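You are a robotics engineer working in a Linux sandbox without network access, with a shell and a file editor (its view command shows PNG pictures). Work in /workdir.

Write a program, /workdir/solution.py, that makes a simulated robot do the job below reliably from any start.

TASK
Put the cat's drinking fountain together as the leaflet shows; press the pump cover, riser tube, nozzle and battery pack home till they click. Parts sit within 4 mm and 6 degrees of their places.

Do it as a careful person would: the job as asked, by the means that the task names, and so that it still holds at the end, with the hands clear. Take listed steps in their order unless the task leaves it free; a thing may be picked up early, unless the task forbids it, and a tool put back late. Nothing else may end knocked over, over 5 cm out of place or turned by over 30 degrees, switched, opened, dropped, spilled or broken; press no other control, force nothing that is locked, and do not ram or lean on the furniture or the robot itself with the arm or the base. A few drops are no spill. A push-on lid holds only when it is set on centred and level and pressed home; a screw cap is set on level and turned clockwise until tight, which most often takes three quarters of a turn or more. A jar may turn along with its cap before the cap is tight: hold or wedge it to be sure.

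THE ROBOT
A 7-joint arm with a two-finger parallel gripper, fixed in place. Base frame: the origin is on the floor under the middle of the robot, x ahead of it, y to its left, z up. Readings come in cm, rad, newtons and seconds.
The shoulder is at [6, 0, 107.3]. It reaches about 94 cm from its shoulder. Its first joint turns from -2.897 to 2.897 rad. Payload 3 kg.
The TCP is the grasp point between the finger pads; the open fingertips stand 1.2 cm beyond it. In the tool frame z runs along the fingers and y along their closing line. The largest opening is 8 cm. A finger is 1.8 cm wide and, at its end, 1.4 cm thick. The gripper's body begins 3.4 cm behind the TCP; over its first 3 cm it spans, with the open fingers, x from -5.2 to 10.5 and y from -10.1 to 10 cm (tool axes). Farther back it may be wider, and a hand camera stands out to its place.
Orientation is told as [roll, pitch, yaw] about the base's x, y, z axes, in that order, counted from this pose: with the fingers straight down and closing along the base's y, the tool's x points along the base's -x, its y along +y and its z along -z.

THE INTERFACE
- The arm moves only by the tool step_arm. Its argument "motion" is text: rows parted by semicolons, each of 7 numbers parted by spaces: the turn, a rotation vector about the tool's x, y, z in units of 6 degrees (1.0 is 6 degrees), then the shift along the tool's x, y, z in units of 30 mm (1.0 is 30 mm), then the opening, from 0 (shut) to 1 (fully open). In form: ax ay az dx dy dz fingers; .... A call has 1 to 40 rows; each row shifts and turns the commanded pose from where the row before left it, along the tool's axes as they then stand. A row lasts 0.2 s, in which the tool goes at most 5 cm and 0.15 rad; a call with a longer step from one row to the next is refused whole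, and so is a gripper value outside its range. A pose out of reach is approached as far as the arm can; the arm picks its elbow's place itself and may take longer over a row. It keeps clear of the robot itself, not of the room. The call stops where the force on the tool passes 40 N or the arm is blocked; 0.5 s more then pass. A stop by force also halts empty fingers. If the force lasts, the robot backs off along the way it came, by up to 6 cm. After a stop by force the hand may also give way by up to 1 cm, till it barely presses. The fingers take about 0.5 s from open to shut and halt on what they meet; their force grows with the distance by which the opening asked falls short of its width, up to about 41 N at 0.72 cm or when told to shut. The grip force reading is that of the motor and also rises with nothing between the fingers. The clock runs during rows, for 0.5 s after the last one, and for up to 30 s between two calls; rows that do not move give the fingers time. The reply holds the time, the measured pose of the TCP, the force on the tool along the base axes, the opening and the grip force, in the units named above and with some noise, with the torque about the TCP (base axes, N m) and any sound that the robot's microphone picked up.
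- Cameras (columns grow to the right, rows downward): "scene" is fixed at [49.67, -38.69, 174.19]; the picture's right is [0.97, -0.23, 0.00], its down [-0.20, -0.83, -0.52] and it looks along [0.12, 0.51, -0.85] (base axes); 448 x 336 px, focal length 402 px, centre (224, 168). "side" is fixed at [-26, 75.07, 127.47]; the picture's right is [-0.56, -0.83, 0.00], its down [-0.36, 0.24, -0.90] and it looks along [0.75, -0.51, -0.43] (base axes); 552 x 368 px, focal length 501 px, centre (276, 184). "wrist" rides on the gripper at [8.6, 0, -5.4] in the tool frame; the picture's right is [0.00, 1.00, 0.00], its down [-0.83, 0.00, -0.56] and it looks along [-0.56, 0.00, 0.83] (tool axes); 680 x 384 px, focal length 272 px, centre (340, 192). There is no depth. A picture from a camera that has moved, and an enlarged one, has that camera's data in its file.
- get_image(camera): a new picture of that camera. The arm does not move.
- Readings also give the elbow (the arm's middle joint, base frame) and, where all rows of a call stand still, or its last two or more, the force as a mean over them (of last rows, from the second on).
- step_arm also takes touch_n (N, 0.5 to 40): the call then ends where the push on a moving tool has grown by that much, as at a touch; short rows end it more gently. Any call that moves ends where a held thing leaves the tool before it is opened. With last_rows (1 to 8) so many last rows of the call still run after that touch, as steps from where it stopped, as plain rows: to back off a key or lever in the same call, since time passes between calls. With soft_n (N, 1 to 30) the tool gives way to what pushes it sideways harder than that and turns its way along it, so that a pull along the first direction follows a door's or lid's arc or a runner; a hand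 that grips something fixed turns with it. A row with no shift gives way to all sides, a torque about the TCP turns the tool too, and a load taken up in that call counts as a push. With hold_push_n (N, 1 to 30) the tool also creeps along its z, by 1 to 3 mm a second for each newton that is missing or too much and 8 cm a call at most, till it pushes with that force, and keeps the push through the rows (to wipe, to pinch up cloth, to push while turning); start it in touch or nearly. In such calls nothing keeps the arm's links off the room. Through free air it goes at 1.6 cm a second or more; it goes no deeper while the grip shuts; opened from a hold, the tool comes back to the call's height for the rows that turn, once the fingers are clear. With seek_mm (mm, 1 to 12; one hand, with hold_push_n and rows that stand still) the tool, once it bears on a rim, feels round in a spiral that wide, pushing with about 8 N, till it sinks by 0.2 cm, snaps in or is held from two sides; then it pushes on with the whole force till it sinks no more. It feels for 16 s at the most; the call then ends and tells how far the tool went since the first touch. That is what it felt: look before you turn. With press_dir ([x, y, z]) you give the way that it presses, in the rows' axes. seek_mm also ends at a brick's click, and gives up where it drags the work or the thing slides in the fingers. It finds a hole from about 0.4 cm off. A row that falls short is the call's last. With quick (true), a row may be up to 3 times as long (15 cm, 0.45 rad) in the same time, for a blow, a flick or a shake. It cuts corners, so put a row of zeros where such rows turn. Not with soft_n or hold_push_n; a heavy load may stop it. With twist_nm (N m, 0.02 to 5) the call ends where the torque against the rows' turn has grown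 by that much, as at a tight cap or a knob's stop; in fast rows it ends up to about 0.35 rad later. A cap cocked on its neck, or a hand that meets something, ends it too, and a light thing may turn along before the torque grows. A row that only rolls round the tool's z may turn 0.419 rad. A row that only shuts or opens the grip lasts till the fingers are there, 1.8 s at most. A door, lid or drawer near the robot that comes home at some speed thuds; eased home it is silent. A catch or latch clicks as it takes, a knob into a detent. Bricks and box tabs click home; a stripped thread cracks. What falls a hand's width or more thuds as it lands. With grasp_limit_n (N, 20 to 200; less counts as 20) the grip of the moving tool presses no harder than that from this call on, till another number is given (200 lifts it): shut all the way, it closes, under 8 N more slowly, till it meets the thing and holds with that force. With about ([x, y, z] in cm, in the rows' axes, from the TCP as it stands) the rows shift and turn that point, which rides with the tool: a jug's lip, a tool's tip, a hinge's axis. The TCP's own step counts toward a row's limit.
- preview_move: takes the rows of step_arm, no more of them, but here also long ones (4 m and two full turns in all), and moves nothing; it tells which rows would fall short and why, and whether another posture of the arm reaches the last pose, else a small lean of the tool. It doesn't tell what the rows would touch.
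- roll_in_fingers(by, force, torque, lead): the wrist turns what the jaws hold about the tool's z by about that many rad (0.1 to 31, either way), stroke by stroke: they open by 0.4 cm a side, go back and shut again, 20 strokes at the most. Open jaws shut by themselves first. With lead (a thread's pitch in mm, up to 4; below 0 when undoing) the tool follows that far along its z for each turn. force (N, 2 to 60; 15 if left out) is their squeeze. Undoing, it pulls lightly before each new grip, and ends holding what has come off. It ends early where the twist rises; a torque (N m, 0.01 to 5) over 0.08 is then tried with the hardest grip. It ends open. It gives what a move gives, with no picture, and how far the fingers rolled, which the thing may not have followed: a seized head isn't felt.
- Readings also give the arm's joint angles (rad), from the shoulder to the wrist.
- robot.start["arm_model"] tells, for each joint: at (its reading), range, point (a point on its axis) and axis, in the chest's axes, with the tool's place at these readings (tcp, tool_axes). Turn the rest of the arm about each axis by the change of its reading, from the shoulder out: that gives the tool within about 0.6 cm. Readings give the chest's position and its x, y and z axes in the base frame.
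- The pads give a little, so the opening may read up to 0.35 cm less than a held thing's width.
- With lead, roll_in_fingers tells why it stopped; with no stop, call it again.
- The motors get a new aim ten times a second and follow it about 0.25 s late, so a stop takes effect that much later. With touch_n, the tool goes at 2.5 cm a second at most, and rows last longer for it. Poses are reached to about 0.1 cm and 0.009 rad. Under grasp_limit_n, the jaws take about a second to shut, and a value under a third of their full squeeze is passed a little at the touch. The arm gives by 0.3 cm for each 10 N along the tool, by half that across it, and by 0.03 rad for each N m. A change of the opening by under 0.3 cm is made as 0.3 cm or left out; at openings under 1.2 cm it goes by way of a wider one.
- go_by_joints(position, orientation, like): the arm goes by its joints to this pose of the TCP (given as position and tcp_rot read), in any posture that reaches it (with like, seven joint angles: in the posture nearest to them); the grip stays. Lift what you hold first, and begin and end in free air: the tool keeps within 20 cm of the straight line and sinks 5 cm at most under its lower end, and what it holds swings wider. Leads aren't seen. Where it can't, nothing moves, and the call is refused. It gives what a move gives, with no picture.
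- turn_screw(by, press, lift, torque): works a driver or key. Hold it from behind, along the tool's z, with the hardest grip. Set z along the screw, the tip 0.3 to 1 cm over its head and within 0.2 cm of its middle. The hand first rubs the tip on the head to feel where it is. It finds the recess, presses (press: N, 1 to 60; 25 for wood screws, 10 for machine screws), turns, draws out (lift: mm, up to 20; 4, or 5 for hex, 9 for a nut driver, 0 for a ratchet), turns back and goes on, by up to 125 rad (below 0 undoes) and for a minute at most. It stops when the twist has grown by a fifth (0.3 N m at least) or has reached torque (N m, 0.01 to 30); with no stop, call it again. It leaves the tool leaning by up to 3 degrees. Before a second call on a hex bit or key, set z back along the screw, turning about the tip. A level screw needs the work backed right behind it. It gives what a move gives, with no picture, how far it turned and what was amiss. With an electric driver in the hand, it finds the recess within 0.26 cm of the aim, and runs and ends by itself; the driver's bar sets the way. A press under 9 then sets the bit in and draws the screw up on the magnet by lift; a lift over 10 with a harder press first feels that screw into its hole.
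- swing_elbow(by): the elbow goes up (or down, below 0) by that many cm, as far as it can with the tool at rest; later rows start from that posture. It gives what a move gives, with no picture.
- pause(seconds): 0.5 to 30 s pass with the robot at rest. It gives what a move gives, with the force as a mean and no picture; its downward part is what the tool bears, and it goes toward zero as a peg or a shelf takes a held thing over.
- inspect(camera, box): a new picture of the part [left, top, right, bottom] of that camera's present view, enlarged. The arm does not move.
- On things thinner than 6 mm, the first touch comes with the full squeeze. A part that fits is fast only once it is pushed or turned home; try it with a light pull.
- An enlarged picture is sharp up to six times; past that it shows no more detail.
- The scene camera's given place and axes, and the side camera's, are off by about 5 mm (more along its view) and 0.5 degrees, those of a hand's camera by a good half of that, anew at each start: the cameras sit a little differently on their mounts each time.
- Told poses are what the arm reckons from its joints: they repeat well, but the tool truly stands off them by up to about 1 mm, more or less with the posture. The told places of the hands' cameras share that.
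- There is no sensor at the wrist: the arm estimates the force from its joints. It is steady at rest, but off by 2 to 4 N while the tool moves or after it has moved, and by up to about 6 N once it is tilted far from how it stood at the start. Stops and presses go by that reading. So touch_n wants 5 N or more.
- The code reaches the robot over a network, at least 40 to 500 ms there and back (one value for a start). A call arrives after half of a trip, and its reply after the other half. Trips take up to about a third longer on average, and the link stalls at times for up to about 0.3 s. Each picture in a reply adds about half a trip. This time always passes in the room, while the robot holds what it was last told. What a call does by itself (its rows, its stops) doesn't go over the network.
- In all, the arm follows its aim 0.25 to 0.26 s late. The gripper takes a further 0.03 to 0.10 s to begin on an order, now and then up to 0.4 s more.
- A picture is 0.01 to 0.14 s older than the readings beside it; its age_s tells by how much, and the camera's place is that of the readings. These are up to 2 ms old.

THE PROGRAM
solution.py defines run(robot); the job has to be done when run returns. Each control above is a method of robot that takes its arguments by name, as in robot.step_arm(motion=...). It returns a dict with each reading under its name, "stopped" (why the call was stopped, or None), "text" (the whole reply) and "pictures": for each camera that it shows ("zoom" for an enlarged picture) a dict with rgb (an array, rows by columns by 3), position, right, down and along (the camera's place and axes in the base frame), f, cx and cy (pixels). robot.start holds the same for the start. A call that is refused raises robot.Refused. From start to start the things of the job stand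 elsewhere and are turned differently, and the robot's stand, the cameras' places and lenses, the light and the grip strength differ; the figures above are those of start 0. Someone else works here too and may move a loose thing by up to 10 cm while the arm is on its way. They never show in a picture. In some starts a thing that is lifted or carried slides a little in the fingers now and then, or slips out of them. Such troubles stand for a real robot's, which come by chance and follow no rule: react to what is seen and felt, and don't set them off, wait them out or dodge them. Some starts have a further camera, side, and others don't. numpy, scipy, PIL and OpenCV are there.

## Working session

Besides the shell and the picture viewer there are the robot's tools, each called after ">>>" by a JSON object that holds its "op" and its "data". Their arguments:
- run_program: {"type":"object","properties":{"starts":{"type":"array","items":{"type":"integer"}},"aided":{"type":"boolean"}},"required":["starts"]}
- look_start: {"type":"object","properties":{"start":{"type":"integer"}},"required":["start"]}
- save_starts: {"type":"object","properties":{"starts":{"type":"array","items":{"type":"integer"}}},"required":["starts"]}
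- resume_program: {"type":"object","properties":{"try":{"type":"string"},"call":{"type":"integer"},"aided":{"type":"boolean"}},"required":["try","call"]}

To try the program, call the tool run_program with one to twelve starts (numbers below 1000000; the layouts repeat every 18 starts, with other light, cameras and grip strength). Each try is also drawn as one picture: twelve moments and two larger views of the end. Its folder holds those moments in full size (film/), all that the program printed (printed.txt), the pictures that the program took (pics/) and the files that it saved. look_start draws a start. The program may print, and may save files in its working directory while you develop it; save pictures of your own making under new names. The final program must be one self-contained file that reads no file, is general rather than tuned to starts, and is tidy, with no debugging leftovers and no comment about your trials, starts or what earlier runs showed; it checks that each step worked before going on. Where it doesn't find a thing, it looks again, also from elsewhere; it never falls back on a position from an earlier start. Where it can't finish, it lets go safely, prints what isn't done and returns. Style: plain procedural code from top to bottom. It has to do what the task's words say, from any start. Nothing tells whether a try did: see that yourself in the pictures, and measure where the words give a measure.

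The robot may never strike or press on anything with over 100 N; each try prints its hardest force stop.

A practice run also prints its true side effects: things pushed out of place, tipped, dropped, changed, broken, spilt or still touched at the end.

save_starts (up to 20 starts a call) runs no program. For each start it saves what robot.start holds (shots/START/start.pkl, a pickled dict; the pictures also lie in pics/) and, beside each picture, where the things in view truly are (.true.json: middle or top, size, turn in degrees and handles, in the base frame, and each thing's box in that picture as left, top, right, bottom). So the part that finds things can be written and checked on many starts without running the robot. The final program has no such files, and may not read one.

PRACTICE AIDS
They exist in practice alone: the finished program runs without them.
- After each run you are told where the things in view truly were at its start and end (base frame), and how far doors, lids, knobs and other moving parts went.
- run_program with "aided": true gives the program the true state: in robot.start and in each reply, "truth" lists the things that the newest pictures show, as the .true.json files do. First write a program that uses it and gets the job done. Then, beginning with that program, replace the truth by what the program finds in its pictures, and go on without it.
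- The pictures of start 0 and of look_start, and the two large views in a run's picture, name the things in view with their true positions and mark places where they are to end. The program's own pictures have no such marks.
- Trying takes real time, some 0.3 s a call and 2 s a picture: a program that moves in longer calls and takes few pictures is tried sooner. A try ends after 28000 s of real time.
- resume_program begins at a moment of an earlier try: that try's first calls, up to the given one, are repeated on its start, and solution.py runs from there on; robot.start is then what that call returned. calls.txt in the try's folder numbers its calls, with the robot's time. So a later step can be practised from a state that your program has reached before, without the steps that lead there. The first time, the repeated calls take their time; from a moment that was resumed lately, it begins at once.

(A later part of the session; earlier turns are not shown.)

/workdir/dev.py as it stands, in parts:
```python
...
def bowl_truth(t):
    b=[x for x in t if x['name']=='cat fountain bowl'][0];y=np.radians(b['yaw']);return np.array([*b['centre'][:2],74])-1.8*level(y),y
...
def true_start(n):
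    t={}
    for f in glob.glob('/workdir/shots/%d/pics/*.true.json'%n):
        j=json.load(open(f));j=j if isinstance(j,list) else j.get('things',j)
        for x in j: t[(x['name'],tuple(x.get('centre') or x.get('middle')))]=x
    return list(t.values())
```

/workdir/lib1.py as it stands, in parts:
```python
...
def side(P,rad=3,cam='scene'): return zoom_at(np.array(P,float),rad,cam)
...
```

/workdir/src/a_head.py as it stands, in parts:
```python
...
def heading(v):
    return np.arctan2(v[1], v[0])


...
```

```bash
cd /workdir; cat src/g_look.py
```

```text
# ---------------------------------------------------------------- looking

def camera_of(raw):
    axes = Rotation.from_matrix(np.array([raw['right'], raw['down'], raw['along']]).T)
    return pose(raw['position'], axes.as_rotvec())


def picture(points=None):
    """A wrist picture, enlarged round these points if any are given."""
    if points is None:
        raw = job.robot.get_image(camera='wrist')['pictures']['wrist']
    else:
        lens = job.robot.start['pictures']['wrist']
        size = np.array(lens['rgb'].shape[1::-1])
        whole = SimpleNamespace(pose=job.tool @ inv(job.offset) @ job.mount @ job.mount_error,
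                                f=lens['f'], centre=np.array([lens['cx'], lens['cy']]))
        pixels = np.clip(project(whole, points), 0, size)
        half = size * np.clip((np.ptp(pixels, axis=0) / size).max() * 0.5, 0.1, 0.5)
        middle = np.clip((pixels.min(0) + pixels.max(0)) / 2, half, size - half)
        box = [int(v) for v in np.r_[middle - half, middle + half]]
        raw = job.robot.inspect(camera='wrist', box=box)['pictures']['zoom']
    tool = camera_of(raw) @ inv(job.mount) @ job.offset
    boxes = [SimpleNamespace(low=low, high=high, section=None) for low, high in fingers(job.width)]
    pic = SimpleNamespace(rgb=raw['rgb'], pose=camera_of(raw) @ job.mount_error, f=raw['f'], tool=tool, width=job.width,
                          centre=np.array([raw['cx'], raw['cy']]) - 0.5, fingers=(boxes, tool))
    find_edges(pic)
    return pic


def around(kind, T, margin):
    """Points that enclose a thing with a margin, to frame a picture of it."""
    points = apply(T, SHAPES[kind][0].points[::3])
    return np.vstack([points + margin * side for side in ring(1, 0, 4)])


def look_at(point, distance, lean=-0.45, rolls=(0.0, 0.8, -0.8)):
    """Aim the wrist camera at a point from as near as can be to the given lean and roll of the hand."""
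    poses, costs = [], []
    for roll in rolls:
        for other in lean + np.arange(-3, 7) * 0.14:
            T = hand_at((0, 0, 0), bearing(point) + roll, other)
            poses.append(shifted(T, point - apply(T @ job.mount, distance * UP[None])[0]))
            costs.append(3 * abs(other - lean) + 0.5 * abs(roll - rolls[0]))
    poses = np.array(poses)
    costs += risk(relief(), shifted(poses, -2 * UP), 8) + 0.2 * np.maximum(32 - norm(poses[:, :2, 3] - job.shoulder[:2], axis=1), 0)
    best = cheapest(poses, costs)
    if best is None:
        raise RuntimeError('there is no way to look there')
    travel(poses[best])


def named(kind):
    return next(thing for thing in job.things if thing.kind == kind)


def middle_of(thing):
    points = apply(thing.pose, SHAPES[thing.kind][0].points)
    return (points.min(0) + points.max(0)) / 2


def others_than(*things):
    return [(SHAPES[other.kind], other.pose) for other in job.things
            if other.pose is not None and not any(other is thing for thing in (*things, job.held))]


def overview(point, distance=42):
    look_at(point, distance)
    pic = picture()
    find_colours(pic)
    return pic


def sightings(pics, kind):
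    """Where the pictures show a thing of this kind, the surest place first."""
    rest = inv(LYING.get(kind, np.eye(4)))
    seen = sorted((found for pic in pics for found in spot(pic, kind)), key=lambda found: -found[0])
    places = []
    while seen:
        same = [norm((T @ rest - seen[0][1] @ rest)[:3, 3]) < 1.5 for _, T in seen]
        scores = [score for (score, _), alike in zip(seen, same) if alike] + [0]
        if scores[0] > 0.42:
            places.append((scores[0] + 0.25 * scores[1], seen[0][1]))
        seen = [found for found, alike in zip(seen, same) if not alike]
    return [T for _, T in sorted(places, key=lambda place: -place[0])]


def blank_fountain(pic):
    bowl = named('bowl').pose
    blank(pic, apply(bowl, np.vstack([ring(8.7, 0, 24), ring(8.8, 8.4, 24)])))
    if named('holder').pose is not None:
        blank(pic, apply(named('holder').pose, corners((-2, -3, 0), (2, 3, 3.9))))
    if job.leaflet is not None:
        blank(pic, apply(job.leaflet, leaflet_points((-1.03, 1.03), (-0.01, 1))))


def take_stock(pics):
    """Note where the pictures show the loose things, and mark those that they show as seen."""
    for pic in pics:
        blank_fountain(pic)
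    for thing in job.things:
        thing.seen = False
    for kind in list(LOOKS)[1:]:
        loose = [thing for thing in job.things if thing.kind == kind and not thing.fitted]
        places = [SimpleNamespace(kind=kind, pose=T) for T in sightings(pics, kind)] if loose else []
        for other in (thing for thing in job.things if thing.seen):
            reach = LOOKS[other.kind][2] + 0.5 * min(LOOKS[kind][2], 2)
            places = [place for place in places if norm((middle_of(place) - middle_of(other))[:2]) > reach]
        for limit in (2.5, 14, np.inf):
            for thing in (thing for thing in loose if not thing.seen):
                old = None if thing.pose is None else middle_of(thing)
                in_view = old is not None and any(share(pic, pic.clear, old + ring(2, 0)) > 0.9 for pic in pics)
                if (limit == 14 and not in_view) or (limit == np.inf) != (old is None):
                    continue
                near = [place for place in places if old is None or norm(middle_of(place) - old) < limit]
                if near:
                    reverse = kind == 'battery' and old is not None and near[0].pose[:3, 2] @ thing.pose[:3, 2] < 0
                    thing.pose, thing.seen = near[0].pose @ END_FOR_END if reverse else near[0].pose, True
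                    places = [place for place in places if place is not near[0]]


def find_bowl():
    """Find the bowl, beginning where the scene camera looks, and the leaflet behind it."""
    scene = camera_of(job.robot.start['pictures']['scene'])
    job.middle = scene[:3, 3] + scene[:3, 2] * (job.table - scene[2, 3]) / scene[2, 2]
    for turn, radius in ((0, 55), (0, 65), (0, 42), (0.35, 50), (-0.35, 50)):
        places = sightings([overview(job.shoulder * (1, 1, 0) + radius * level(bearing(job.middle) + turn) + job.table * UP)], 'bowl')
        if places:
            break
    else:
        raise RuntimeError('the bowl is not to be seen')
    named('bowl').pose = places[0]
    job.middle = places[0][:3, 3]
    pics = [overview(job.middle + 5 * level(bearing(job.middle)) + side * level(bearing(job.middle) + np.pi / 2))
            for side in (-14, 14)]
    for pic in pics:
        blank_fountain(pic)
    job.leaflet = find_leaflet(pics, job.middle)
    job.views += pics


def calibrate():
    """Look at the bowl from four sides to learn how the camera truly sits, then at the open fingers."""
    bowl = named('bowl')
    pics, terms, sums = [], [np.diag(1 / np.array([9, 9, 0.1, 0.4, 0.4, 0.4, 0.005, 0.005, 0.005]))], [np.zeros(9)]
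    for roll, lean, distance in ((-1.5, -0.1, 23), (0, -0.5, 28), (0, -0.05, 20), (1.55, -0.1, 23), (3.1, -0.15, 22)):
        look_at(bowl.pose[:3, 3] + 5 * UP, distance, lean, (roll,))
        pics.append(picture(around('bowl', bowl.pose, 3)))
        T, quality = fit(pics[-1], SHAPES['bowl'], bowl.pose, (1.5, 1.5, 1.5, 0.02, 0.02, 0), frame=shifted(bowl.pose, 7 * UP))
        for height in (1, 8.4) if quality > 0.45 else ():
            seen, axes = apply(T, height * UP[None])[0], pics[-1].pose[:3, :3]
            terms.append(np.c_[np.eye(3), -axes, np.cross(np.eye(3), seen - pics[-1].pose[:3, 3]) @ axes] / 0.05)
            sums.append((seen - height * UP - bowl.pose[:3, 3]) / 0.05)
    if len(terms) < 7:
        raise RuntimeError('the bowl could not be measured')
    answer = np.linalg.lstsq(np.vstack(terms), np.concatenate(sums), rcond=None)[0]
    job.table += answer[2]
    bowl.pose = shifted(bowl.pose, answer[:3])
    job.mount_error = pose(answer[3:6], answer[6:])
    for pic in pics + job.views:
        pic.pose = pic.pose @ job.mount_error
    find_holder(pics)
    pic = picture(apply(job.tool, corners((-1.3, -6, -1), (1.3, 6, 1.5))))
    pic.fingers = ((), pic.tool)
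    T, quality = fit(pic, FINGER_EDGES, pic.tool, (0.25, 0.25, 0.25, 0, 0, 0), frame=pic.tool)
    if quality > 0.5:
        job.offset = inv(pic.tool) @ T
        job.aim, job.tool = job.aim @ job.offset, job.tool @ job.offset


def find_holder(pics):
    """Turn the bowl's pose till the battery holder on its side is where the pictures show it."""
    bowl, turns = named('bowl'), np.arange(0, 2 * np.pi, 0.015)
    scores = np.zeros(len(turns))
    for part in np.array_split(np.arange(len(turns)), 30):
        poses = pose(np.tile(bowl.pose[:3, 3], (len(part), 1)), turns[part, None] * UP) @ HOLDER
        for pic in pics:
            points, tangents = shown(pic, SHAPES['holder'], poses[len(part) // 2], [(SHAPES['bowl'], bowl.pose)])
            if len(points):
                scores[part] += len(points) * (match(pic, points, tangents, poses, 2.0) - 0.2)
    bowl.pose = pose(bowl.pose[:3, 3], turns[scores.argmax()] * UP)
    named('holder').pose = bowl.pose @ HOLDER


def survey():
    """Look the table over in front of the leaflet; for what is still missing, look again from nearer by."""
    wide = [(x, -24, 42) for x in (-36, -12, 12, 36)]
    close = [(x, y, 30) for x, y in ((38, -36), (13, -36), (-13, -36), (-38, -36), (-38, -10), (-13, -10), (13, -10), (38, -10))]
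    pics = []
    for views in (wide, close):
        for x, y, distance in views:
            try:
                pics.append(overview(apply(job.leaflet, np.array([[x, y, 0]]))[0], distance))
            except RuntimeError as trouble:
                print('A view was left out:', trouble)
        take_stock(pics)
        if all(thing.pose is not None for thing in job.things if thing.kind in STEPS):
            break
    job.views += pics


def turn_basket(pic, T, others):
    """The basket's pose, turned so that its pockets lie where the picture shows them."""
    points, tangents = outline(pic.pose[:3, 3], SHAPES['basket'][1:], T, others)
    poses = T @ pose(np.zeros((140, 3)), np.arange(-70, 70)[:, None] * 0.015 * UP)
    return poses[match(pic, points, tangents, poses, 3.0).argmax()]


def patch_end(pic, T):
    """+1 if the battery's black patch shows at its top, -1 if at its foot, 0 if neither end shows well."""
    for sign, z in ((1, 6.2), (-1, 0)):
        face = apply(T, patch(0.35, 0.9, z))
        toward = pic.pose[:3, 3] - face[0]
        if sign * toward @ T[:3, 2] > 0.25 * norm(toward) and visible(pic, face, others_than(named('battery'))).mean() > 0.7:
            red, green, _ = np.median(pic.rgb[lookup(pic.rgb, project(pic, face))], 0) + 3.0
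            return sign if green < 1.35 * red else -sign
    return 0


def measure(thing, reach):
    """Measure a thing that rests where it is thought to be, within reach cm. Returns whether it is there."""
    kind, others = thing.kind, others_than(thing)
    pic = picture(around(kind, thing.pose, reach))
    turning = 0.2 if tilt_of(thing.pose) > 1 else TURNING.get(kind, 0)
    guesses, pivot = [thing.pose], pose(middle_of(thing))
    about_turn = pivot @ pose(turn=np.pi * UP) @ inv(pivot)
    if kind == 'riser' and turning:
        guesses.append(about_turn @ thing.pose)
    if kind == 'basket':
        guesses = [turn_basket(pic, fit(pic, SHAPES[kind][:1], thing.pose, (reach, reach, 0, 0, 0, 0), others)[0], ())]
    T, quality = max((fit(pic, SHAPES[kind], T, (reach, reach, 0, 0, 0, turning), others, pivot) for T in guesses),
                     key=lambda result: result[1])
    if quality < 0.3:
        return False
    thing.pose = T
    if kind == 'battery' and patch_end(pic, T) < 0:
        thing.pose = T @ END_FOR_END
    return True


def locate(thing):
    """Find a loose part where it was last seen, near there, or else anywhere on the table."""
    for _ in range(2):
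        if thing.pose is None:
            survey()
        if thing.pose is None:
            break
        for _ in range(2):
            before = middle_of(thing)
            pic = overview(before, 32 if LOOKS[thing.kind][2] > 7 else 28)
            if tilt_of(thing.pose) > 1 or thing.kind not in LYING:
                take_stock([pic])
            if norm(middle_of(thing) - before) < 4:
                break
        if measure(thing, 1.2):
            return
        thing.pose = None
    raise RuntimeError('it is not to be found')
```

```bash
cd /workdir; cat src/h_job.py; cat build.py; cat dbg.py src/dbg.py 2>/dev/null
```

```text
# ---------------------------------------------------------------- picking up and putting down

def grip_at(tip, yaw, lean, place=(0, 0)):
    """The hand with its pads centred over a place and the lowest corner of its fingertips at a height."""
    T = hand_at((*place, tip + 0.9 * np.cos(lean) + 0.75 * abs(np.sin(lean))), yaw, lean)
    return T @ pose((0, 0, -0.3))


def grips_for(thing, onward):
    """Ways to hold a part as (hand pose in its frame, opening, width, cost).

    Those that lead onward let a standing part be fitted and a lying one be stood up; the others only move it.
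    """
    kind = thing.kind
    if tilt_of(thing.pose) > 1:
        frame, width, tip = inv(LYING[kind]), *{'riser': (1.4, 0.12), 'battery': (4.0, 0.2)}[kind]
        if onward:
            return [(frame @ grip_at(tip, np.pi, lean, (2.2, 0)), width + 1.8, width, abs(lean - 0.26)) for lean in (0.26, 0.15)]
        sides = [(0, width, 1.05)] if kind == 'riser' else [(0, width, 0.3), (np.pi / 2, 6.2, 0.1)]
        return [(frame @ grip_at(tip + 0.1, side + flip + skew, lean, (along, 0)),
                 (across + 1.8 * abs(np.sin(skew))) / np.cos(skew) + 1.6, across, 3 * abs(skew) + 2 * abs(lean) + 0.3 * abs(along))
                for side, across, most in sides for flip in (0, np.pi) for skew in np.arange(-7, 8) * 0.15 if abs(skew) <= most
                for lean in (0, -0.25, 0.25, -0.5, -0.7) for along in ((0, -1.5, 1.5) if side == 0 else (0,))]
    tip, width = GRIPS[kind][0 if onward else 1]
    yaws = (0, np.pi) if kind == 'battery' else np.arange(24) * np.pi / 12
    leans = (0, 0.15, -0.15, 0.3, -0.3, 0.45, -0.45, -0.6, -0.75)
    if onward:
        leans = leans[:7] if kind in ('basket', 'filter', 'dish', 'flower') else leans[:5] if kind == 'battery' else (0,)
    return [(grip_at(tip, yaw, lean), width + 1.5, width, 4 * abs(lean)) for yaw in yaws for lean in leans]


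def seat_of(thing):
    """The pose in which a part belongs, on the part that takes it as that was last measured."""
    mate, height, entry = STEPS[thing.kind]
    T = named(mate).pose
    if thing.kind == 'filter':
        place = apply(T, POCKETS)[sum(other.fitted for other in job.things if other.kind == 'filter')]
    else:
        place = apply(T, (job.table + height + entry - T[2, 3]) * UP[None])[0]
    return pose((*place[:2], job.table + height), heading(named('holder').pose[:3, 0]) * UP)


def seatings(thing, grip, maps):
    """The turns in which a part so held may go onto its seat: the hand's poses, the turns and their costs."""
    count = {'basket': 3, 'battery': 2}.get(thing.kind, 24)
    turns = pose(np.zeros((count, 3)), np.arange(count)[:, None] * 2 * np.pi / count * UP)
    seat, entry = seat_of(thing), STEPS[thing.kind][2]
    hands = seat @ turns @ grip
    short = np.maximum(0.15 - headroom(maps[0], hands, HAND).min(1), 0)
    costs = risk(maps, shifted(hands, short[:, None] * UP)) + np.where(short < 1.1, 2.5 * short, np.inf)
    costs += strain(shifted(hands, (entry + 3) * UP))
    if thing.kind == 'filter':
        askew = abs(hands[:, :3, 1] @ level(heading(seat[:3, 3] - named('basket').pose[:3, 3])))
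        costs += np.where(askew < 0.3, 2 * askew, np.inf)
    for index in np.flatnonzero(np.isfinite(costs)) if thing.kind in ('filter', 'battery') else ():
        eye = (hands[index] @ job.mount)[:3, 3] + (entry + 1) * UP
        costs[index] += 2 * hidden(apply(seat, ring(2.0, entry + 1)), eye, others_than(thing)).mean()
    return hands, turns, costs


def choose_grip(thing, onward):
    """The best grip on a part that keeps the hand clear of everything and the part in view, or None."""
    grips, maps = grips_for(thing, onward), relief(thing)
    hands = thing.pose @ np.array([grip[0] for grip in grips])
    openings = np.minimum([grip[1] for grip in grips], 8)
    costs = np.array([grip[3] for grip in grips]) + job.random.uniform(0, 0.7 * thing.mishaps, len(grips))
    for opening in set(openings):
        costs[openings == opening] += risk(maps, hands[openings == opening], opening)
    order = np.argsort(costs)
    costs[order[40:]] = np.inf
    points = apply(thing.pose, SHAPES[thing.kind][0].points[::10])
    for index in order[:40][np.isfinite(costs[order[:40]])]:
        costs[index] += 4 * hidden(points, (hands[index] @ job.mount)[:3, 3] + 5 * UP, others_than(thing)).mean()
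        if onward and tilt_of(thing.pose) < 1:
            costs[index] += seatings(thing, grips[index][0], maps)[2].min()
    best = cheapest(hands, costs, 5)
    return None if best is None else grips[best][:3]


def pick(thing, grip, opening, width):
    """Look at a part once more from just above it, take it and lift it."""
    before = thing.pose
    job.opening = min(opening, 8)
    travel(shifted(before @ grip, 5 * UP))
    if not measure(thing, 0.8):
        raise RuntimeError('it is no longer where it was')
    if (thing.pose[:3, 2] @ before[:3, 2]) < 0.9:
        return False
    goal = thing.pose @ grip
    move(shifted(goal, 3 * UP))
    if lower(goal, 0.5, 7) > 0.3:
        raise RuntimeError('the hand met something on its way down')
    set_fingers(5.4 if thing.kind == 'sleeve' else 0)
    if abs(job.width - (width - 0.15)) > 0.5 + 0.6 * (opening > width + 2):
        raise RuntimeError('the fingers missed it')
    job.held, job.hold, thing.width = thing, inv(job.tool) @ thing.pose, width
    job.hold[1, 3] -= apply(job.hold, SHAPES[thing.kind][0].points)[:, 1].mean()
    if tilt_of(thing.pose) > 1:
        skew = np.arcsin(np.clip(job.hold[1, 2], -1, 1)) if width < 6 else 0
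        job.hold = pose(turn=-np.sign(job.hold[0, 2]) * skew * UP) @ job.hold
        job.hold[1, 3] -= apply(job.hold, SHAPES[thing.kind][0].points)[:, 1].mean()
    rise(2.5, 1.0)
    return True


def measure_hold(more=np.zeros((0, 3))):
    """Measure how the part now sits in the fingers. Returns the picture, which also shows the further points."""
    kind = job.held.kind
    pic = picture(np.vstack([around(kind, job.tool @ job.hold, 0.7), more]))
    turning = TURNING.get(kind, 0)
    T, quality = fit(pic, SHAPES[kind], pic.tool @ job.hold, (0.5, 0.1, 0.7, 0.02, 0.2, turning), (), pic.tool @ pose((0, 0, 0.6)),
                     (0.2, 0.05, 0.2, 0.01, 0.06, turning))
    if quality < 0.25:
        raise RuntimeError('it is not in the fingers as it should be')
    job.hold = inv(pic.tool) @ T
    return pic


def let_go():
    """Open the fingers a little, then lift the hand straight off the part."""
    thing, job.held = job.held, None
    thing.pose = job.tool @ job.hold
    set_fingers(job.width + 1.3)
    rise(2.5, 1.0)
    rise(4)


def bare(points):
    """Whether each point has been seen to be bare table."""
    return np.any([share(pic, pic.masks['table'], points[..., None, :]) > 0 for pic in job.views], 0)


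def put_down(rest):
    """Set the held part on a free spot of the table, standing or lying as rest says."""
    thing = job.held
    maps, radius = relief(thing), LOOKS[thing.kind][2]
    spots = np.array([job.shoulder * (1, 1, 0) + r * level(bearing(job.middle) + a) + job.table * UP
                      for r in np.arange(34, 68, 3.0) for a in np.arange(-1.5, 1.5, 3.5 / r)])
    rings = spots[:, None] + np.vstack([ring(r, 0, 16) for r in np.arange(0.5, radius + 3, 1.0)])
    free = (maps[1][lookup(maps[1], cells(rings))].max(1) == 0) & (bare(rings[:, -16:]).mean(1) > 0.9)
    spots = spots[free & (norm(spots - named('bowl').pose[:3, 3], axis=1) > 20)]
    spots = spots[np.argsort(norm(spots - job.tool[:3, 3], axis=1))]
    places = np.array([pose(spot, (bearing(spot) + turn) * UP) @ rest for spot in spots[::1 + len(spots) // 40]
                       for turn in np.arange(12) * np.pi / 6]).reshape(-1, 4, 4)
    if not len(places):
        raise RuntimeError('there is no free spot on the table')
    hands = places @ inv(job.hold)
    onward = grips_for(SimpleNamespace(kind=thing.kind, pose=rest), True)[0]
    costs = risk(maps, hands, thing.width + 1.5) + risk(maps, places @ onward[0], onward[1])
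    costs += 0.02 * norm(places[:, :3, 3] - job.tool[:3, 3], axis=1)
    facing = (hands[:, :2, 2] * level(heading((hands[:, :3, 3] - job.shoulder).T))[:, :2]).sum(1)
    costs += np.where(hands[:, 2, 2] > -0.6, 2 * (1 + facing), 0)
    best = cheapest(hands, costs, 4)
    if best is None:
        raise RuntimeError('no free spot on the table can be reached')
    travel(shifted(hands[best], 3 * UP))
    measure_hold()
    goal = places[best] @ inv(job.hold)
    move(shifted(goal, 1.0 * UP))
    lower(shifted(goal, -0.25 * UP), 0.15)
    let_go()
    thing.pose = places[best]


# ---------------------------------------------------------------- fitting the parts

def line_up(thing, turn, height, aside):
    """Hold the part over its seat, measuring both in one picture, till they are in line."""
    mate = named(STEPS[thing.kind][0])
    for _ in range(3):
        entry = apply(seat_of(thing), ring(2.6, STEPS[thing.kind][2]))
        pic = measure_hold(entry)
        others = others_than(mate) + [(SHAPES[thing.kind], pic.tool @ job.hold)]
        turning = TURNING.get(mate.kind, 0)
        if thing.kind not in ('basket', 'dish'):
            T, quality = fit(pic, SHAPES[mate.kind], mate.pose, (0.4, 0.4, 0, 0, 0, turning), others, spread=(0.1, 0.1, 0, 0, 0, turning))
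            if quality > 0.4:
                mate.pose = T
        goal = shifted(seat_of(thing) @ turn @ inv(job.hold), aside)
        off = (goal @ job.hold - pic.tool @ job.hold)[:2, 3]
        there = norm(off) < 0.12 and norm(turn_of(inv(goal) @ pic.tool)) < 0.02
        move(shifted(goal, height * UP), 1.0)
        if there:
            break
    return goal


def insert(thing):
    """Carry the held part to its seat, lower it in, press it home if it clicks, and let it go."""
    maps = relief(thing)
    hands, turns, costs = seatings(thing, inv(job.hold), maps)
    entry = STEPS[thing.kind][2]
    best = cheapest(hands, costs, entry + 2)
    if best is None:
        raise RuntimeError('its seat cannot be reached with this grip')
    travel(shifted(hands[best], (entry + 1.5) * UP))
    job.clicked = False
    for aside in np.vstack([np.zeros((2, 3)), ring(0.15, 0, 6)[[0, 3, 1, 4, 2, 5]]]):
        seated = line_up(thing, turns[best], entry + 0.8, aside)
        floor = 0.12 - headroom(maps[0], seated, HAND).min()
        lower(shifted(seated, max(floor, 0.05) * UP), 0.2)
        gap = job.tool[2, 3] - seated[2, 3]
        if gap < max(floor, 0.05) + 0.25 or gap < CLICKS.get(thing.kind, 0):
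            break
        rise(entry + 0.8 - gap, 1.0)
    else:
        raise RuntimeError('it would not go in')
    if thing.kind in CLICKS:
        press()
    let_go()
    thing.pose = seat_of(thing) @ turns[best]


def check_seated(thing):
    """Look whether a part sits on its seat, and note where it is."""
    set_fingers(8)
    seat = seat_of(thing)
    pic = picture(around(thing.kind, thing.pose, 1.5))
    turning = TURNING.get(thing.kind, 0)
    T, quality = fit(pic, SHAPES[thing.kind], thing.pose, (0.4, 0.4, 0.6, 0.1, 0.1, turning), others_than(thing),
                     spread=(0.2, 0.2, 0.2, 0.03, 0.03, turning))
    miss = T[:3, 3] - seat[:3, 3]
    good = quality > 0.25 and norm(miss[:2]) < 0.35 and abs(miss[2]) < 0.35 and tilt_of(T) < 0.09
    if good:
        level_pose = pose((*T[:2, 3], seat[2, 3]), heading(T[:3, 0]) * UP)
        thing.pose = fit(pic, SHAPES[thing.kind], level_pose, (0.2, 0.2, 0, 0, 0, turning), others_than(thing))[0]
    else:
        thing.pose = T
    return good


def advance(thing):
    """Bring a part one stage nearer to its seat: move it, stand it up or fit it."""
    locate(thing)
    lying = tilt_of(thing.pose) > 1
    grip = choose_grip(thing, True)
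    onward = grip is not None
    if not onward:
        grip = choose_grip(thing, False)
    if grip is None:
        raise RuntimeError('the hand cannot get at it')
    if not pick(thing, *grip):
        return
    if lying or not onward:
        rise(4)
        measure_hold()
        put_down(LYING[thing.kind] if lying and not onward else np.eye(4))
        return
    insert(thing)
    if not check_seated(thing) or (thing.kind in CLICKS and not job.clicked):
        raise RuntimeError('it does not sit home')
    thing.fitted = True


def get_clear():
    """After a mishap: lift the hand, and put down what it still holds."""
    thing = job.held
    if thing and (job.width < 0.5 * thing.width or job.opening > 0):
        job.held = None
    if not job.held:
        set_fingers(min(job.width + 1, 8))
    rise(5, 1.5)
    if job.held:
        put_down(LYING[thing.kind] if tilt_of(job.tool @ job.hold) > 0.8 and thing.kind in LYING else np.eye(4))


def fit_part(thing):
    for _ in range(9):
        try:
            job.opening = job.opening if job.held else 8
            advance(thing)
        except (RuntimeError, job.robot.Refused) as trouble:
            print('The %s: %s.' % (thing.kind, trouble))
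            thing.mishaps += 1
            try:
                get_clear()
            except (RuntimeError, job.robot.Refused) as trouble:
                print('While getting clear: %s.' % trouble)
        if thing.fitted:
            return True
    return False


def begin(robot):
    job.robot, job.offset, job.mount_error, job.clicked = robot, np.eye(4), np.eye(4), False
    note(robot.start)
    job.aim, job.opening, job.held, job.hold = job.tool, 8, None, None
    job.mount = inv(job.tool) @ camera_of(robot.start['pictures']['wrist'])
    job.shoulder = np.add(robot.start['chest position'], robot.start['arm_model']['point'][0])
    job.table, job.leaflet, job.views, job.random = 74.0, None, [], np.random.default_rng(0)
    kinds = ['bowl', 'holder', 'block'] + [kind for kind in STEPS for _ in range(3 if kind == 'filter' else 1)]
    job.things = [SimpleNamespace(kind=kind, pose=None, fitted=kind in ('bowl', 'holder'), seen=False, mishaps=0)
                  for kind in kinds]


def run(robot):
    begin(robot)
    parts = [thing for thing in job.things if thing.kind in STEPS]
    try:
        find_bowl()
        calibrate()
        survey()
        for thing in parts:
            if not fit_part(thing):
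                break
        rise(8)
    except (RuntimeError, robot.Refused) as trouble:
        print('Stopped: %s.' % trouble)
    left = [thing.kind for thing in parts if not thing.fitted]
    print('Not fitted: %s.' % ', '.join(left) if left else 'The fountain is put together.')
import glob,sys,re
s=''.join(open(f).read() for f in sorted(glob.glob('/workdir/src/[a-z]_*.py')))
if 'final' not in sys.argv:
    for a in sys.argv[1:]: s+='\n\n'+open(a).read()
    names=[n for n in 'find_bowl calibrate survey locate measure choose_grip pick measure_hold put_down line_up insert press let_go check_seated advance get_clear overview press_down nudge right_up reseat follow_bowl check_bowl final_check tap_down'.split() if 'def %s('%n in s]
    s+='\nWRAP=%r\n'%names+open('/workdir/dbg.py').read()
open('/workdir/solution.py','w').write(s);compile(s,'s','exec');print(len(s.splitlines()),'lines')


# ---- development logging
import pickle as _pk, time as _tm, traceback as _tb
_N={'cat fountain bowl':'bowl','fountain pump':'pump','impeller':'impeller','pump cover':'cover','foam sleeve':'sleeve','riser tube':'riser','filter basket':'basket','carbon filter':'filter','steel drinking dish':'dish','flower spout':'flower','nozzle':'nozzle','battery pack':'battery','small drying block':'block','fountain leaflet':'leaflet'}
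_L=[];_P=[];_S=dict(truth=None,calls=0,stack=[])
def _log(*a): _L.append('%4d %6.1f '%(_S['calls'],_S.get('t',0))+' '*len(_S['stack'])+' '.join(np.array2string(x,precision=2,suppress_small=True,max_line_width=200) if isinstance(x,np.ndarray) else str(x) for x in a))
class _Rob:
    def __init__(s,r): s.r=r;s.start=r.start;s.Refused=r.Refused
    def __getattr__(s,n):
        def f(**k):
            _S['calls']+=1
            try: r=getattr(s.r,n)(**k)
            except s.r.Refused as e: _log('REFUSED',n,str(e)[:200]);raise
            if r.get('truth') and n in('get_image','inspect'):
                _S['truth']=r['truth']
            if n=='step_arm':
                _S['t']=r['time']
                _log('step',k['motion'].count(';')+1,{a:b for a,b in k.items() if a not in('motion','press_dir')} or '',r['position'],r['tcp_rot'],'F',r['force'],'w',r['width'],r['finger_force'],r.get('heard') or '',(r['stopped'] or '')[:150])
            if n=='preview_move' and 'fall short' in r['text']: _log('preview',r['text'][:260])
            return r
        return f
def _wrap(name):
    g=globals()[name]
    def f(*a,**k):
        _log('>'+name,*[x.kind for x in a if hasattr(x,'kind')]);_S['stack'].append(name)
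        try: r=g(*a,**k)
        except RuntimeError as e: _log('!',e);raise
        finally: _S['stack'].pop()
        if name=='choose_grip': _log('grip',a[1],None if r is None else (hand_values(a[0].pose@r[0]).round(2).tolist(),r[1:]))
        if name=='calibrate': _log('cal',job.table,job.mount_error[:3,3],turn_of(job.mount_error)*1000,'offset',job.offset[:3,3],'bowl',named('bowl').pose[:3,3],np.degrees(turn_of(named('bowl').pose)[2]).round(1))
        if name=='survey': _log('stock',[(t.kind,None if t.pose is None else middle_of(t).round(1).tolist()[:2]) for t in job.things])
        if name in('check_seated','measure'): _log('=',r)
        return r
    globals()[name]=f
for _n in WRAP: _wrap(_n)
_picture=picture
def picture(*a):
    p=_picture(*a);p.id=len(_P);p.truth=_S['truth']
    _P.append(dict(jpg=cv2.imencode('.png',p.rgb)[1],pose=p.pose,f=p.f,centre=p.centre,tool=p.tool,width=p.width,truth=p.truth,where='/'.join(_S['stack']),fits=[],table=job.table,middle=getattr(job,'middle',None),leaflet=job.leaflet,
        things=[(t.kind,t.pose,t.fitted) for t in job.things],held=job.held and job.held.kind,hold=job.hold,call=_S['calls']));return p
_fit=fit
def fit(pic,shape,T,reach,others=(),frame=None,spread=None):
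    R,q=_fit(pic,shape,T,reach,others,frame,spread)
    kind=([k for k,v in SHAPES.items() if v[0] is shape[0]]+['fingers'])[0]
    err=''
    if pic.truth and kind in _N.values():
        h={'bowl':8.4,'block':1.6,'battery':6.2}.get(kind) or shape[0].outline[:,1].max()
        c=apply(R,np.array([[0,0,h/2]]))[0];t=[x for x in pic.truth if _N.get(x['name'])==kind]
        if t:
            t=min(t,key=lambda x:norm(x['centre']-c));tc=np.array(t['centre'])-(1.8*level(np.radians(t['yaw'])) if kind=='bowl' else 0)
            err='ERR %s tilt %.1f/%s'%(np.round(c-tc,2).tolist(),np.degrees(tilt_of(R)),t['tilt'])
    F=pic.tool if 'measure_hold' in _S['stack'] or kind=='fingers' else np.eye(4)
    _log('fit#%d'%pic.id,kind,'q%.2f'%q,'d',F[:3,:3].T@(R-T)[:3,3],np.degrees(F[:3,:3].T@turn_of(R@inv(T))).round(1),err)
    _P[pic.id]['fits'].append(dict(kind=kind,n=len(shape),T0=T,T=R,q=q,reach=reach,frame=frame,spread=spread,others=[(([k for k,v in SHAPES.items() if v is s]+[None])[0],t) for s,t in others]))
    return R,q
_run=run
def run(robot):
    t=_tm.process_time()
    try: _run(_Rob(robot))
    except Exception: print(_tb.format_exc()[-1500:]);_log(_tb.format_exc())
    print('calls',_S['calls'],'pics',len(_P),'cpu %.0f'%(_tm.process_time()-t),'t',_S.get('t'))
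    open('log.txt','w').write('\n'.join(_L)+'\n');_pk.dump(_P,open('pics.pkl','wb'))
```

```bash
cd /workdir; cat dev.py ed.py rep.py lg.py pv.py t8.py x_grid.py; ls; ls runs 2>/dev/null | tail -5
```

```text
import glob,pickle,sys,time
for f in sorted(glob.glob('/workdir/src/[a-z]_*.py')): exec(compile(open(f).read(),f,'exec'))
from PIL import Image
NAMES={'cat fountain bowl':'bowl','fountain pump':'pump','impeller':'impeller','pump cover':'cover','foam sleeve':'sleeve','riser tube':'riser','filter basket':'basket','carbon filter':'filter','steel drinking dish':'dish','flower spout':'flower','nozzle':'nozzle','battery pack':'battery','small drying block':'block','fountain leaflet':'leaflet'}
def old(f,c=np.zeros(6),w=None):
    d=pickle.load(open(f,'rb'));p=d['pic'];tool=np.eye(4);tool[:3,:3]=d['R'];tool[:3,3]=d['p']
    A=np.array([p['right'],p['down'],p['along']]).T;A=Rotation.from_matrix(A).as_matrix()
    T=np.eye(4);T[:3,:3]=Rotation.from_rotvec(d['R']@c[3:6]).as_matrix()@A;T[:3,3]=p['position']+d['R']@c[:3]
    w=d.get('w',8) if w is None else w
    pic=SimpleNamespace(rgb=p['rgb'],pose=T,f=p['f'],centre=np.array([p['cx'],p['cy']])-.5,tool=tool,width=w,fingers=([SimpleNamespace(low=a,high=b,section=None) for a,b in fingers(w)],tool),truth=d.get('truth'))
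    find_edges(pic);return pic
def overlay(pic,things,edges=False,sc=1,text=None):
    im=cv2.resize(pic.rgb,None,fx=sc,fy=sc,interpolation=cv2.INTER_CUBIC).copy()
    if edges:
        for u,v in pic.edges.data[:,:2]: im[int(np.clip((v+.5)*sc,0,im.shape[0]-1)),int(np.clip((u+.5)*sc,0,im.shape[1]-1))]=(0,255,255)
    for k,(sh,T) in enumerate(things):
        pts,_=shown(pic,sh,T,[t for j,t in enumerate(things) if j!=k])
        for u,v in project(pic,apply(T,pts)): cv2.circle(im,(int(((u+.5)*sc-.5)*16),int(((v+.5)*sc-.5)*16)),14,(255,0,0),-1,cv2.LINE_AA,4)
    if text: cv2.putText(im,text,(3,14),0,.5,(255,255,0),1)
    return im
def sheet(ims,out,cols=3,sc=1.):
    h,w=ims[0].shape[:2];ims=[cv2.resize(i,(int(w*sc),int(h*sc)),interpolation=cv2.INTER_AREA) for i in ims]
    while len(ims)%cols: ims.append(ims[0]*0)
    Image.fromarray(np.vstack([np.hstack(ims[i:i+cols]) for i in range(0,len(ims),cols)])).save(out)
def bowl_truth(t):
    b=[x for x in t if x['name']=='cat fountain bowl'][0];y=np.radians(b['yaw']);return np.array([*b['centre'][:2],74])-1.8*level(y),y
np.set_printoptions(precision=3,suppress=True,linewidth=170)
def rundir(r):
    a=str(r).split('.');return sorted(glob.glob('/workdir/runs/%03d_start%s'%(int(a[0]),a[1] if a[1:] else '*')))[0]
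_C={}
def pics(r):
    if r not in _C: _C[r]=pickle.load(open(rundir(r)+'/pics.pkl','rb'))
    return _C[r]
def load(d,edges=True):
    pic=SimpleNamespace(rgb=cv2.imdecode(d['jpg'],1),pose=d['pose'],f=d['f'],centre=d['centre'],tool=d['tool'],width=d['width'],truth=d['truth'],d=d,
      fingers=([SimpleNamespace(low=a,high=b,section=None) for a,b in fingers(d['width'])],d['tool']))
    if edges: find_edges(pic)
    return pic
import json
def rawpics(r):
    out=[]
    for f in sorted(x for x in glob.glob(rundir(r)+'/pics/*.png') if '/000_' not in x and ('wrist' in x or 'zoom' in x)): out.append(f)
    return out
def loadraw(f,r,w=8):
    j=json.load(open(f[:-3]+'json'));j0=json.load(open('/workdir/start0/pics/000_wrist.json'))
    mount=inv(pose((40.18,-14.36,107.59),(0,0,.002))@DOWN)@camera_of(j0);T=camera_of(j);tool=T@inv(mount)
    pic=SimpleNamespace(rgb=cv2.imread(f)[...,::-1].copy(),pose=T,f=j['f'],centre=np.array([j['cx'],j['cy']])-.5,tool=tool,width=w,fingers=([SimpleNamespace(low=a,high=b,section=None) for a,b in fingers(w)],tool))
    find_edges(pic);return pic
def true_start(n):
    t={}
    for f in glob.glob('/workdir/shots/%d/pics/*.true.json'%n):
        j=json.load(open(f));j=j if isinstance(j,list) else j.get('things',j)
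        for x in j: t[(x['name'],tuple(x.get('centre') or x.get('middle')))]=x
    return list(t.values())
def sub(f,a,b):
    f='/workdir/src/'+f if '/' not in f else f
    s=open(f).read();assert s.count(a)==1,(f,s.count(a),a);open(f,'w').write(s.replace(a,b))
def fn(f,name,text):
    import re
    f='/workdir/src/'+f;s=open(f).read()
    m=re.search(r'^def %s\(.*?(?=^\n\n(def |# --|[A-Z_]+ = )|\Z)'%name,s,re.S|re.M);assert m,name
    open(f,'w').write(s[:m.start()]+text.lstrip('\n')+s[m.end():])
# rep.py run... : short account of a run
exec(open('/workdir/dev.py').read())
import re,os
SEAT=dict(pump=76.3,impeller=77.1,sleeve=76.7,cover=78.4,riser=82.7,basket=81.1,filter=80.5,dish=82.8,flower=84.7,nozzle=86.5)
def rep(r,verbose=True):
    D=rundir(r)
    if not os.path.exists(D+'/log.txt'): print('==',os.path.basename(D),'NO LOG',open(D+'/printed.txt').read()[-300:]);return
    L=open(D+'/log.txt').read().splitlines();print('==',os.path.basename(D),open(D+'/printed.txt').read().strip().splitlines()[-2:])
    cur='';out=[];n={};last=''
    for l in L:
        w=l.split()
        if len(w)>2 and w[2]=='>advance': cur=w[3];out.append([w[0],cur,[]])
        elif not out: 
            if len(w)>2 and w[2] in('!','REFUSED'): print(l[:150])
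        elif len(w)>2:
            if w[2]=='!' and l.split('!')[1]!=last: last=l.split('!')[1];out[-1][2].append('%s!%s'%(w[0],last[:60]))
            if w[2] in('>line_up','>put_down','>survey','REFUSED','>press_down','>reseat','>refind_bowl'): out[-1][2].append(w[2].strip('>'));last=''
            if 'thud' in l: out[-1][2].append('THUD@'+w[0])
    for c,k,e in out:
        if e!=['line_up'] and not(e==['put_down'] and k in('riser','battery')): print('  ',c,k,re.sub(r'(L ){4,}','L*many ',' '.join(e).replace('line_up','L')+' '))
if __name__=='__main__':
    for r in sys.argv[1:]:
        for k in ([r] if '.' in r else sorted(['%s.%s'%(r,d.split('start')[-1]) for d in glob.glob('/workdir/runs/%03d_*'%int(r))],key=lambda x:int(x.split('.')[1]))): rep(k)
import sys,re,glob
a=sys.argv[1].split('.');D=sorted(glob.glob('/workdir/runs/%03d_start%s'%(int(a[0]),a[1] if a[1:] else '*')))[0]
lo,hi=int(sys.argv[2]),int(sys.argv[3]);pat=sys.argv[4] if sys.argv[4:] else '.'
for l in open(D+'/log.txt'):
    w=l.split()
    if w and w[0].isdigit() and lo<=int(w[0])<=hi and re.search(pat,l) and not re.match(r'>(measure|line_up|locate|overview|choose|let_go)|=',w[2]):
        l=' '.join([w[0]]+w[2:]).replace('stopped in row','STOP').replace('the force on the tool changed by as much as was asked','touch').replace("{'touch_n': ","T{").replace("{'hold_push_n': ","P{").replace(', ',' ').replace('-0. ','0 ').replace('0. ','0 ')
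        l=re.sub(r'; the commanded.*','',l)
        print(l[:170])
# pv.py run id,id,... [-e edges] [-n no overlay] [-c cols] [-s scale]
exec(open('/workdir/dev.py').read())
a=sys.argv[1:];opt=lambda k,d:type(d)(a[a.index(k)+1]) if k in a else d
ims=[]
for spec in [x for x in a if ':' in x]:
  r,ids=spec.split(':')
  for i in ids.split(','):
    d=pics(r)[int(i)];p=load(d);th=[]
    for f in d['fits'] if '-n' not in a else []:
        th=[t for t in th if t[2]!=f['kind']]+[(FINGER_EDGES if f['kind']=='fingers' else SHAPES[f['kind']],f['T'],f['kind'])]
    ims.append(overlay(p,[t[:2] for t in th],'-e' in a,1,'%s:%s %s %s'%(r,i,d['where'].split('/')[-1],' '.join('%s %.2f'%(f['kind'],f['q']) for f in d['fits']))))
    ims[-1]=cv2.resize(ims[-1],(680,384))
sheet(ims,'/workdir/v.png',min(opt('-c',2),len(ims)),opt('-s',1.))
exec(open('/workdir/dev.py').read())
ims=[]
for r in ('19.13','19.17'):
    tr=true_start(int(r[3:]));b,_=bowl_truth(tr);L=[x for x in tr if 'leaflet' in x['name']]
    job.table=74;job.middle=b;job.shoulder=np.array([6,0,107.3]);job.leaflet=None
    job.things=[SimpleNamespace(kind='bowl',pose=pose(b)),SimpleNamespace(kind='holder',pose=None)]
    P=[loadraw(f,r) for f in rawpics(r)[1:3]]
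    for p in P: find_colours(p);blank_fountain(p)
    T=find_leaflet(P,b);print(r,b,np.degrees(bearing(b)),T[:3,3],np.degrees(heading(T[:3,0])),L)
    for p in P:
        im=p.rgb.copy();im[~p.masks['grey']&p.clear]//=2
        cv2.polylines(im,[np.int32(project(p,apply(T,leaflet_points((-1,1),(0,.4))[[0,1,3,2]])))],True,(255,0,0),2);ims.append(im)
sheet(ims,'v.png',2,.8)
def run(robot):
    job.robot, job.offset, job.mount_error, job.clicked = robot, np.eye(4), np.eye(4), False
    note(robot.start);job.aim, job.opening, job.held = job.tool, 0, None
    job.shoulder=np.array([6,0,107.3])
    top=job.tool;axis=pose((*apply(top,np.array([[0,0,0.3]]))[0,:2],86.1))
    at=lambda a,d:shifted(axis@pose(turn=np.radians(a)*UP)@inv(axis)@top,-d*UP)
    out=[];good=15 if top[0,3]<30 or top[0,3]>50 else 6
    for a in (0,-30,0,-30,2,-32,-2,-28,4,-34,-4,-26,6,-36,-6,-24,8,-8,10,-10):
        move(at(good+a,0.3),1.0)
        s=send(between(job.aim,at(good+a,2.2),0.2),touch_n=5);out.append('%d:%.2f%s'%(a,top[2,3]-job.tool[2,3],'*' if s else ''))
        if s: break
        send(between(job.aim,at(good+a,0.3),0.5))
    print(*out)
build.py
cal1.py
dbg.py
dev.py
ed.py
exp1.py
exp2.py
exp3.py
exp4.py
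exp5.py
hand.py
heat.py
heat2.py
hough.py
ins.py
lg.py
lib0.py
lib1.py
meas.py
mont.py
pics
pk.py
pv.py
rep.py
runs
shapeopt.py
shots
solution.py
src
start0
t1.py
t2.py
t3.py
t4.py
t5.py
t6.py
t7.py
t8.py
tmp
truth.py
v.png
x_bat.py
x_grid.py
x_holder.py
041_start9
042_start15
043_start12
044_start9
045_start15
```

```bash
cd /workdir; python3 rep.py 19 | cut -c1-250 | head -80; df -h /workdir /tmp | cat
```

```text
== 019_start6 ['The fountain is put together.', 'calls 517 pics 117 cpu 181 t 849.2']
   275 filter L 298! it does not sit home 
   350 dish L L L 
   442 battery  
   476 battery L L 
== 019_start7 NO LOG 
== 019_start8 ['Not fitted: pump, impeller, cover, sleeve, riser, basket, filter, filter, filter, dish, flower, nozzle, battery.', 'calls 15 pics 5 cpu 1 t 14.4']
  15   14.4  ! the bowl is not to be seen
== 019_start9 ['Not fitted: basket, filter, filter, filter, dish, flower, nozzle, battery.', 'calls 972 pics 213 cpu 213 t 1381.2']
   84 impeller 114! the hand cannot get at it 
   116 impeller  
   146 impeller 185! the hand did not get there put_down 
   222 cover 233! the fingers missed it 
   349 basket L*many 419! it would not go in put_down 
   430 basket L*many 499! it would not go in put_down 
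   510 basket L*many 583! it would not go in put_down 
   595 basket L*many 663! it would not go in put_down 
   674 basket L*many 741! it would not go in put_down 
   752 basket L*many 827! it would not go in put_down 
   838 basket L*many 918! it does not sit home 
   920 basket put_down 
   945 basket L 969! it does not sit home 
== 019_start10 ['', 'calls 148 pics 39 cpu 22 t 202.5']
   126 sleeve L 142! it is not in the fingers as it should be 
   144 sleeve  
== 019_start11 ['The fountain is put together.', 'calls 583 pics 134 cpu 184 t 758.5']
   284 filter L L L 
   376 dish 389! it slipped out of the fingers 
   468 battery  
   476 battery put_down 491! it slipped out of the fingers 
   493 battery  
== 019_start12 ['Not fitted: basket, filter, filter, filter, dish, flower, nozzle, battery.', 'calls 706 pics 194 cpu 240 t 902.9']
   237 basket L*many 307! it would not go in put_down 
   317 basket L*many 398! it is not in the fingers as it should be put_down 404! it is not in the fingers as it should be 
   404 basket survey 445! it is not to be found put_down 450! it is not in the fingers as it should be 
   450 basket survey 487! it is not to be found put_down 492! it is not in the fingers as it should be 
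   492 basket survey 529! it is not to be found put_down 536! it is not in the fingers as it should be 
   536 basket survey 573! it is not to be found put_down 578! it is not in the fingers as it should be 
   578 basket survey 615! it is not to be found put_down 620! it is not in the fingers as it should be 
   620 basket survey 658! it is not to be found put_down 663! it is not in the fingers as it should be 
   663 basket survey 700! it is not to be found put_down 705! it is not in the fingers as it should be 
== 019_start13 NO LOG The cover: it is not to be found.
The cover: it is not to be found.

== 019_start14 ['Not fitted: impeller, cover, sleeve, riser, basket, filter, filter, filter, dish, flower, nozzle, battery.', 'calls 347 pics 114 cpu 227 t 461.7']
   62 impeller 71! it is no longer where it was 
   73 impeller survey 96! it is not to be found 
   98 impeller survey survey 132! it is not to be found 
   134 impeller survey survey 167! it is not to be found 
   169 impeller survey survey 201! it is not to be found 
   203 impeller survey survey 238! it is not to be found 
   240 impeller survey survey 274! it is not to be found 
   276 impeller survey survey 310! it is not to be found 
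   312 impeller survey survey 344! it is not to be found 
== 019_start15 ['Not fitted: basket, filter, filter, filter, dish, flower, nozzle, battery.', 'calls 780 pics 199 cpu 228 t 972.4']
   68 impeller put_down 
   257 basket THUD@271 271! it slipped out of the fingers 
   273 basket L*many 356! it would not go in put_down 
   368 basket L*many 442! it would not go in put_down 
   455 basket L*many 528! it would not go in put_down 
   539 basket L*many 593! it is not in the fingers as it should be put_down 599! it is not in the fingers as it should be 
   599 basket survey 641! it is not to be found put_down 648! it is not in the fingers as it should be 
   648 basket survey 686! it is not to be found put_down 691! it is not in the fingers as it should be 
   691 basket survey 728! it is not to be found put_down 734! it is not in the fingers as it should be 
   734 basket survey 774! it is not to be found put_down 779! it is not in the fingers as it should be 
== 019_start16 ['The fountain is put together.', 'calls 545 pics 125 cpu 189 t 672.7']
   376 flower 386! the fingers missed it 
   443 battery  
   472 battery L*many 
== 019_start17 NO LOG The pump: it is not to be found.

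Filesystem      Size  Used Avail Use% Mounted on
/dev/vda        252G  3.6G   78G   5% /
/dev/vda        252G  3.6G   78G   5% /
```

View /workdir/start0/pics/000_side.png

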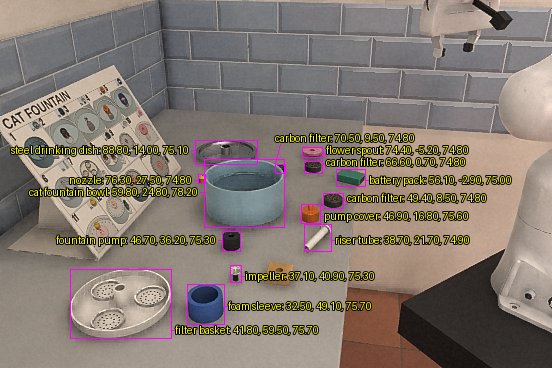

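```bash
cd /workdir; ls runs/019_start6 runs/019_start6/pics | head -30; cat > t9.py <<'E'
exec(open('/workdir/dev.py').read())
import re,os
for n in range(18):
    tr=true_start(n);b,y=bowl_truth(tr)
    L=[x for x in tr if 'leaflet' in x['name']]
    s=np.array([6,0,0]);d=b-s
    print(n,'bowl',b[:2].round(0),'r %.0f az %.0f'%(norm(d[:2]),np.degrees(heading(d))),[(x.get('centre') or x.get('middle'),x.get('yaw')) for x in L][:1], 'side' if glob.glob('shots/%d/pics/*side.png'%n) else '')
E
python3 t9.py
```

```text
runs/019_start6:
calls.txt
film
film.png
log.txt
pics
pics.pkl
printed.txt
solution.py

runs/019_start6/pics:
000_scene.json
000_scene.png
000_side.json
000_side.png
000_wrist.json
000_wrist.png
003_wrist.json
003_wrist.png
007_wrist.json
007_wrist.png
010_wrist.json
010_wrist.png
014_zoom.json
014_zoom.png
017_zoom.json
017_zoom.png
021_zoom.json
021_zoom.png
025_zoom.json
0 bowl [59. 26.] r 59 az 26 [] side
1 bowl [25. 63.] r 66 az 73 [] side
2 bowl [ 50. -23.] r 49 az -27 [] side
3 bowl [30. 54.] r 59 az 66 [] side
4 bowl [10. 59.] r 59 az 87 [] side
5 bowl [20. 56.] r 58 az 76 [] side
6 bowl [28. 50.] r 55 az 67 [([30.1, 80.2, 87.3], 3.0)] side
7 bowl [57. 36.] r 63 az 36 [] side
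8 bowl [74. 23.] r 72 az 18 [] side
9 bowl [ 59. -25.] r 59 az -25 [([83.0, -29.0, 87.3], -89.0)] side
10 bowl [ 49. -26.] r 50 az -31 [] side
11 bowl [19. 59.] r 60 az 78 [] side
12 bowl [20. 65.] r 66 az 78 [] side
13 bowl [42. 17.] r 40 az 25 [] side
14 bowl [18. 58.] r 59 az 79 [([21.9, 86.4, 87.3], -3.0)] side
15 bowl [41. 52.] r 63 az 56 [] side
16 bowl [19. 48.] r 50 az 75 [([16.3, 80.1, 87.3], -3.0)] side
17 bowl [22. 45.] r 48 az 70 [] side
```

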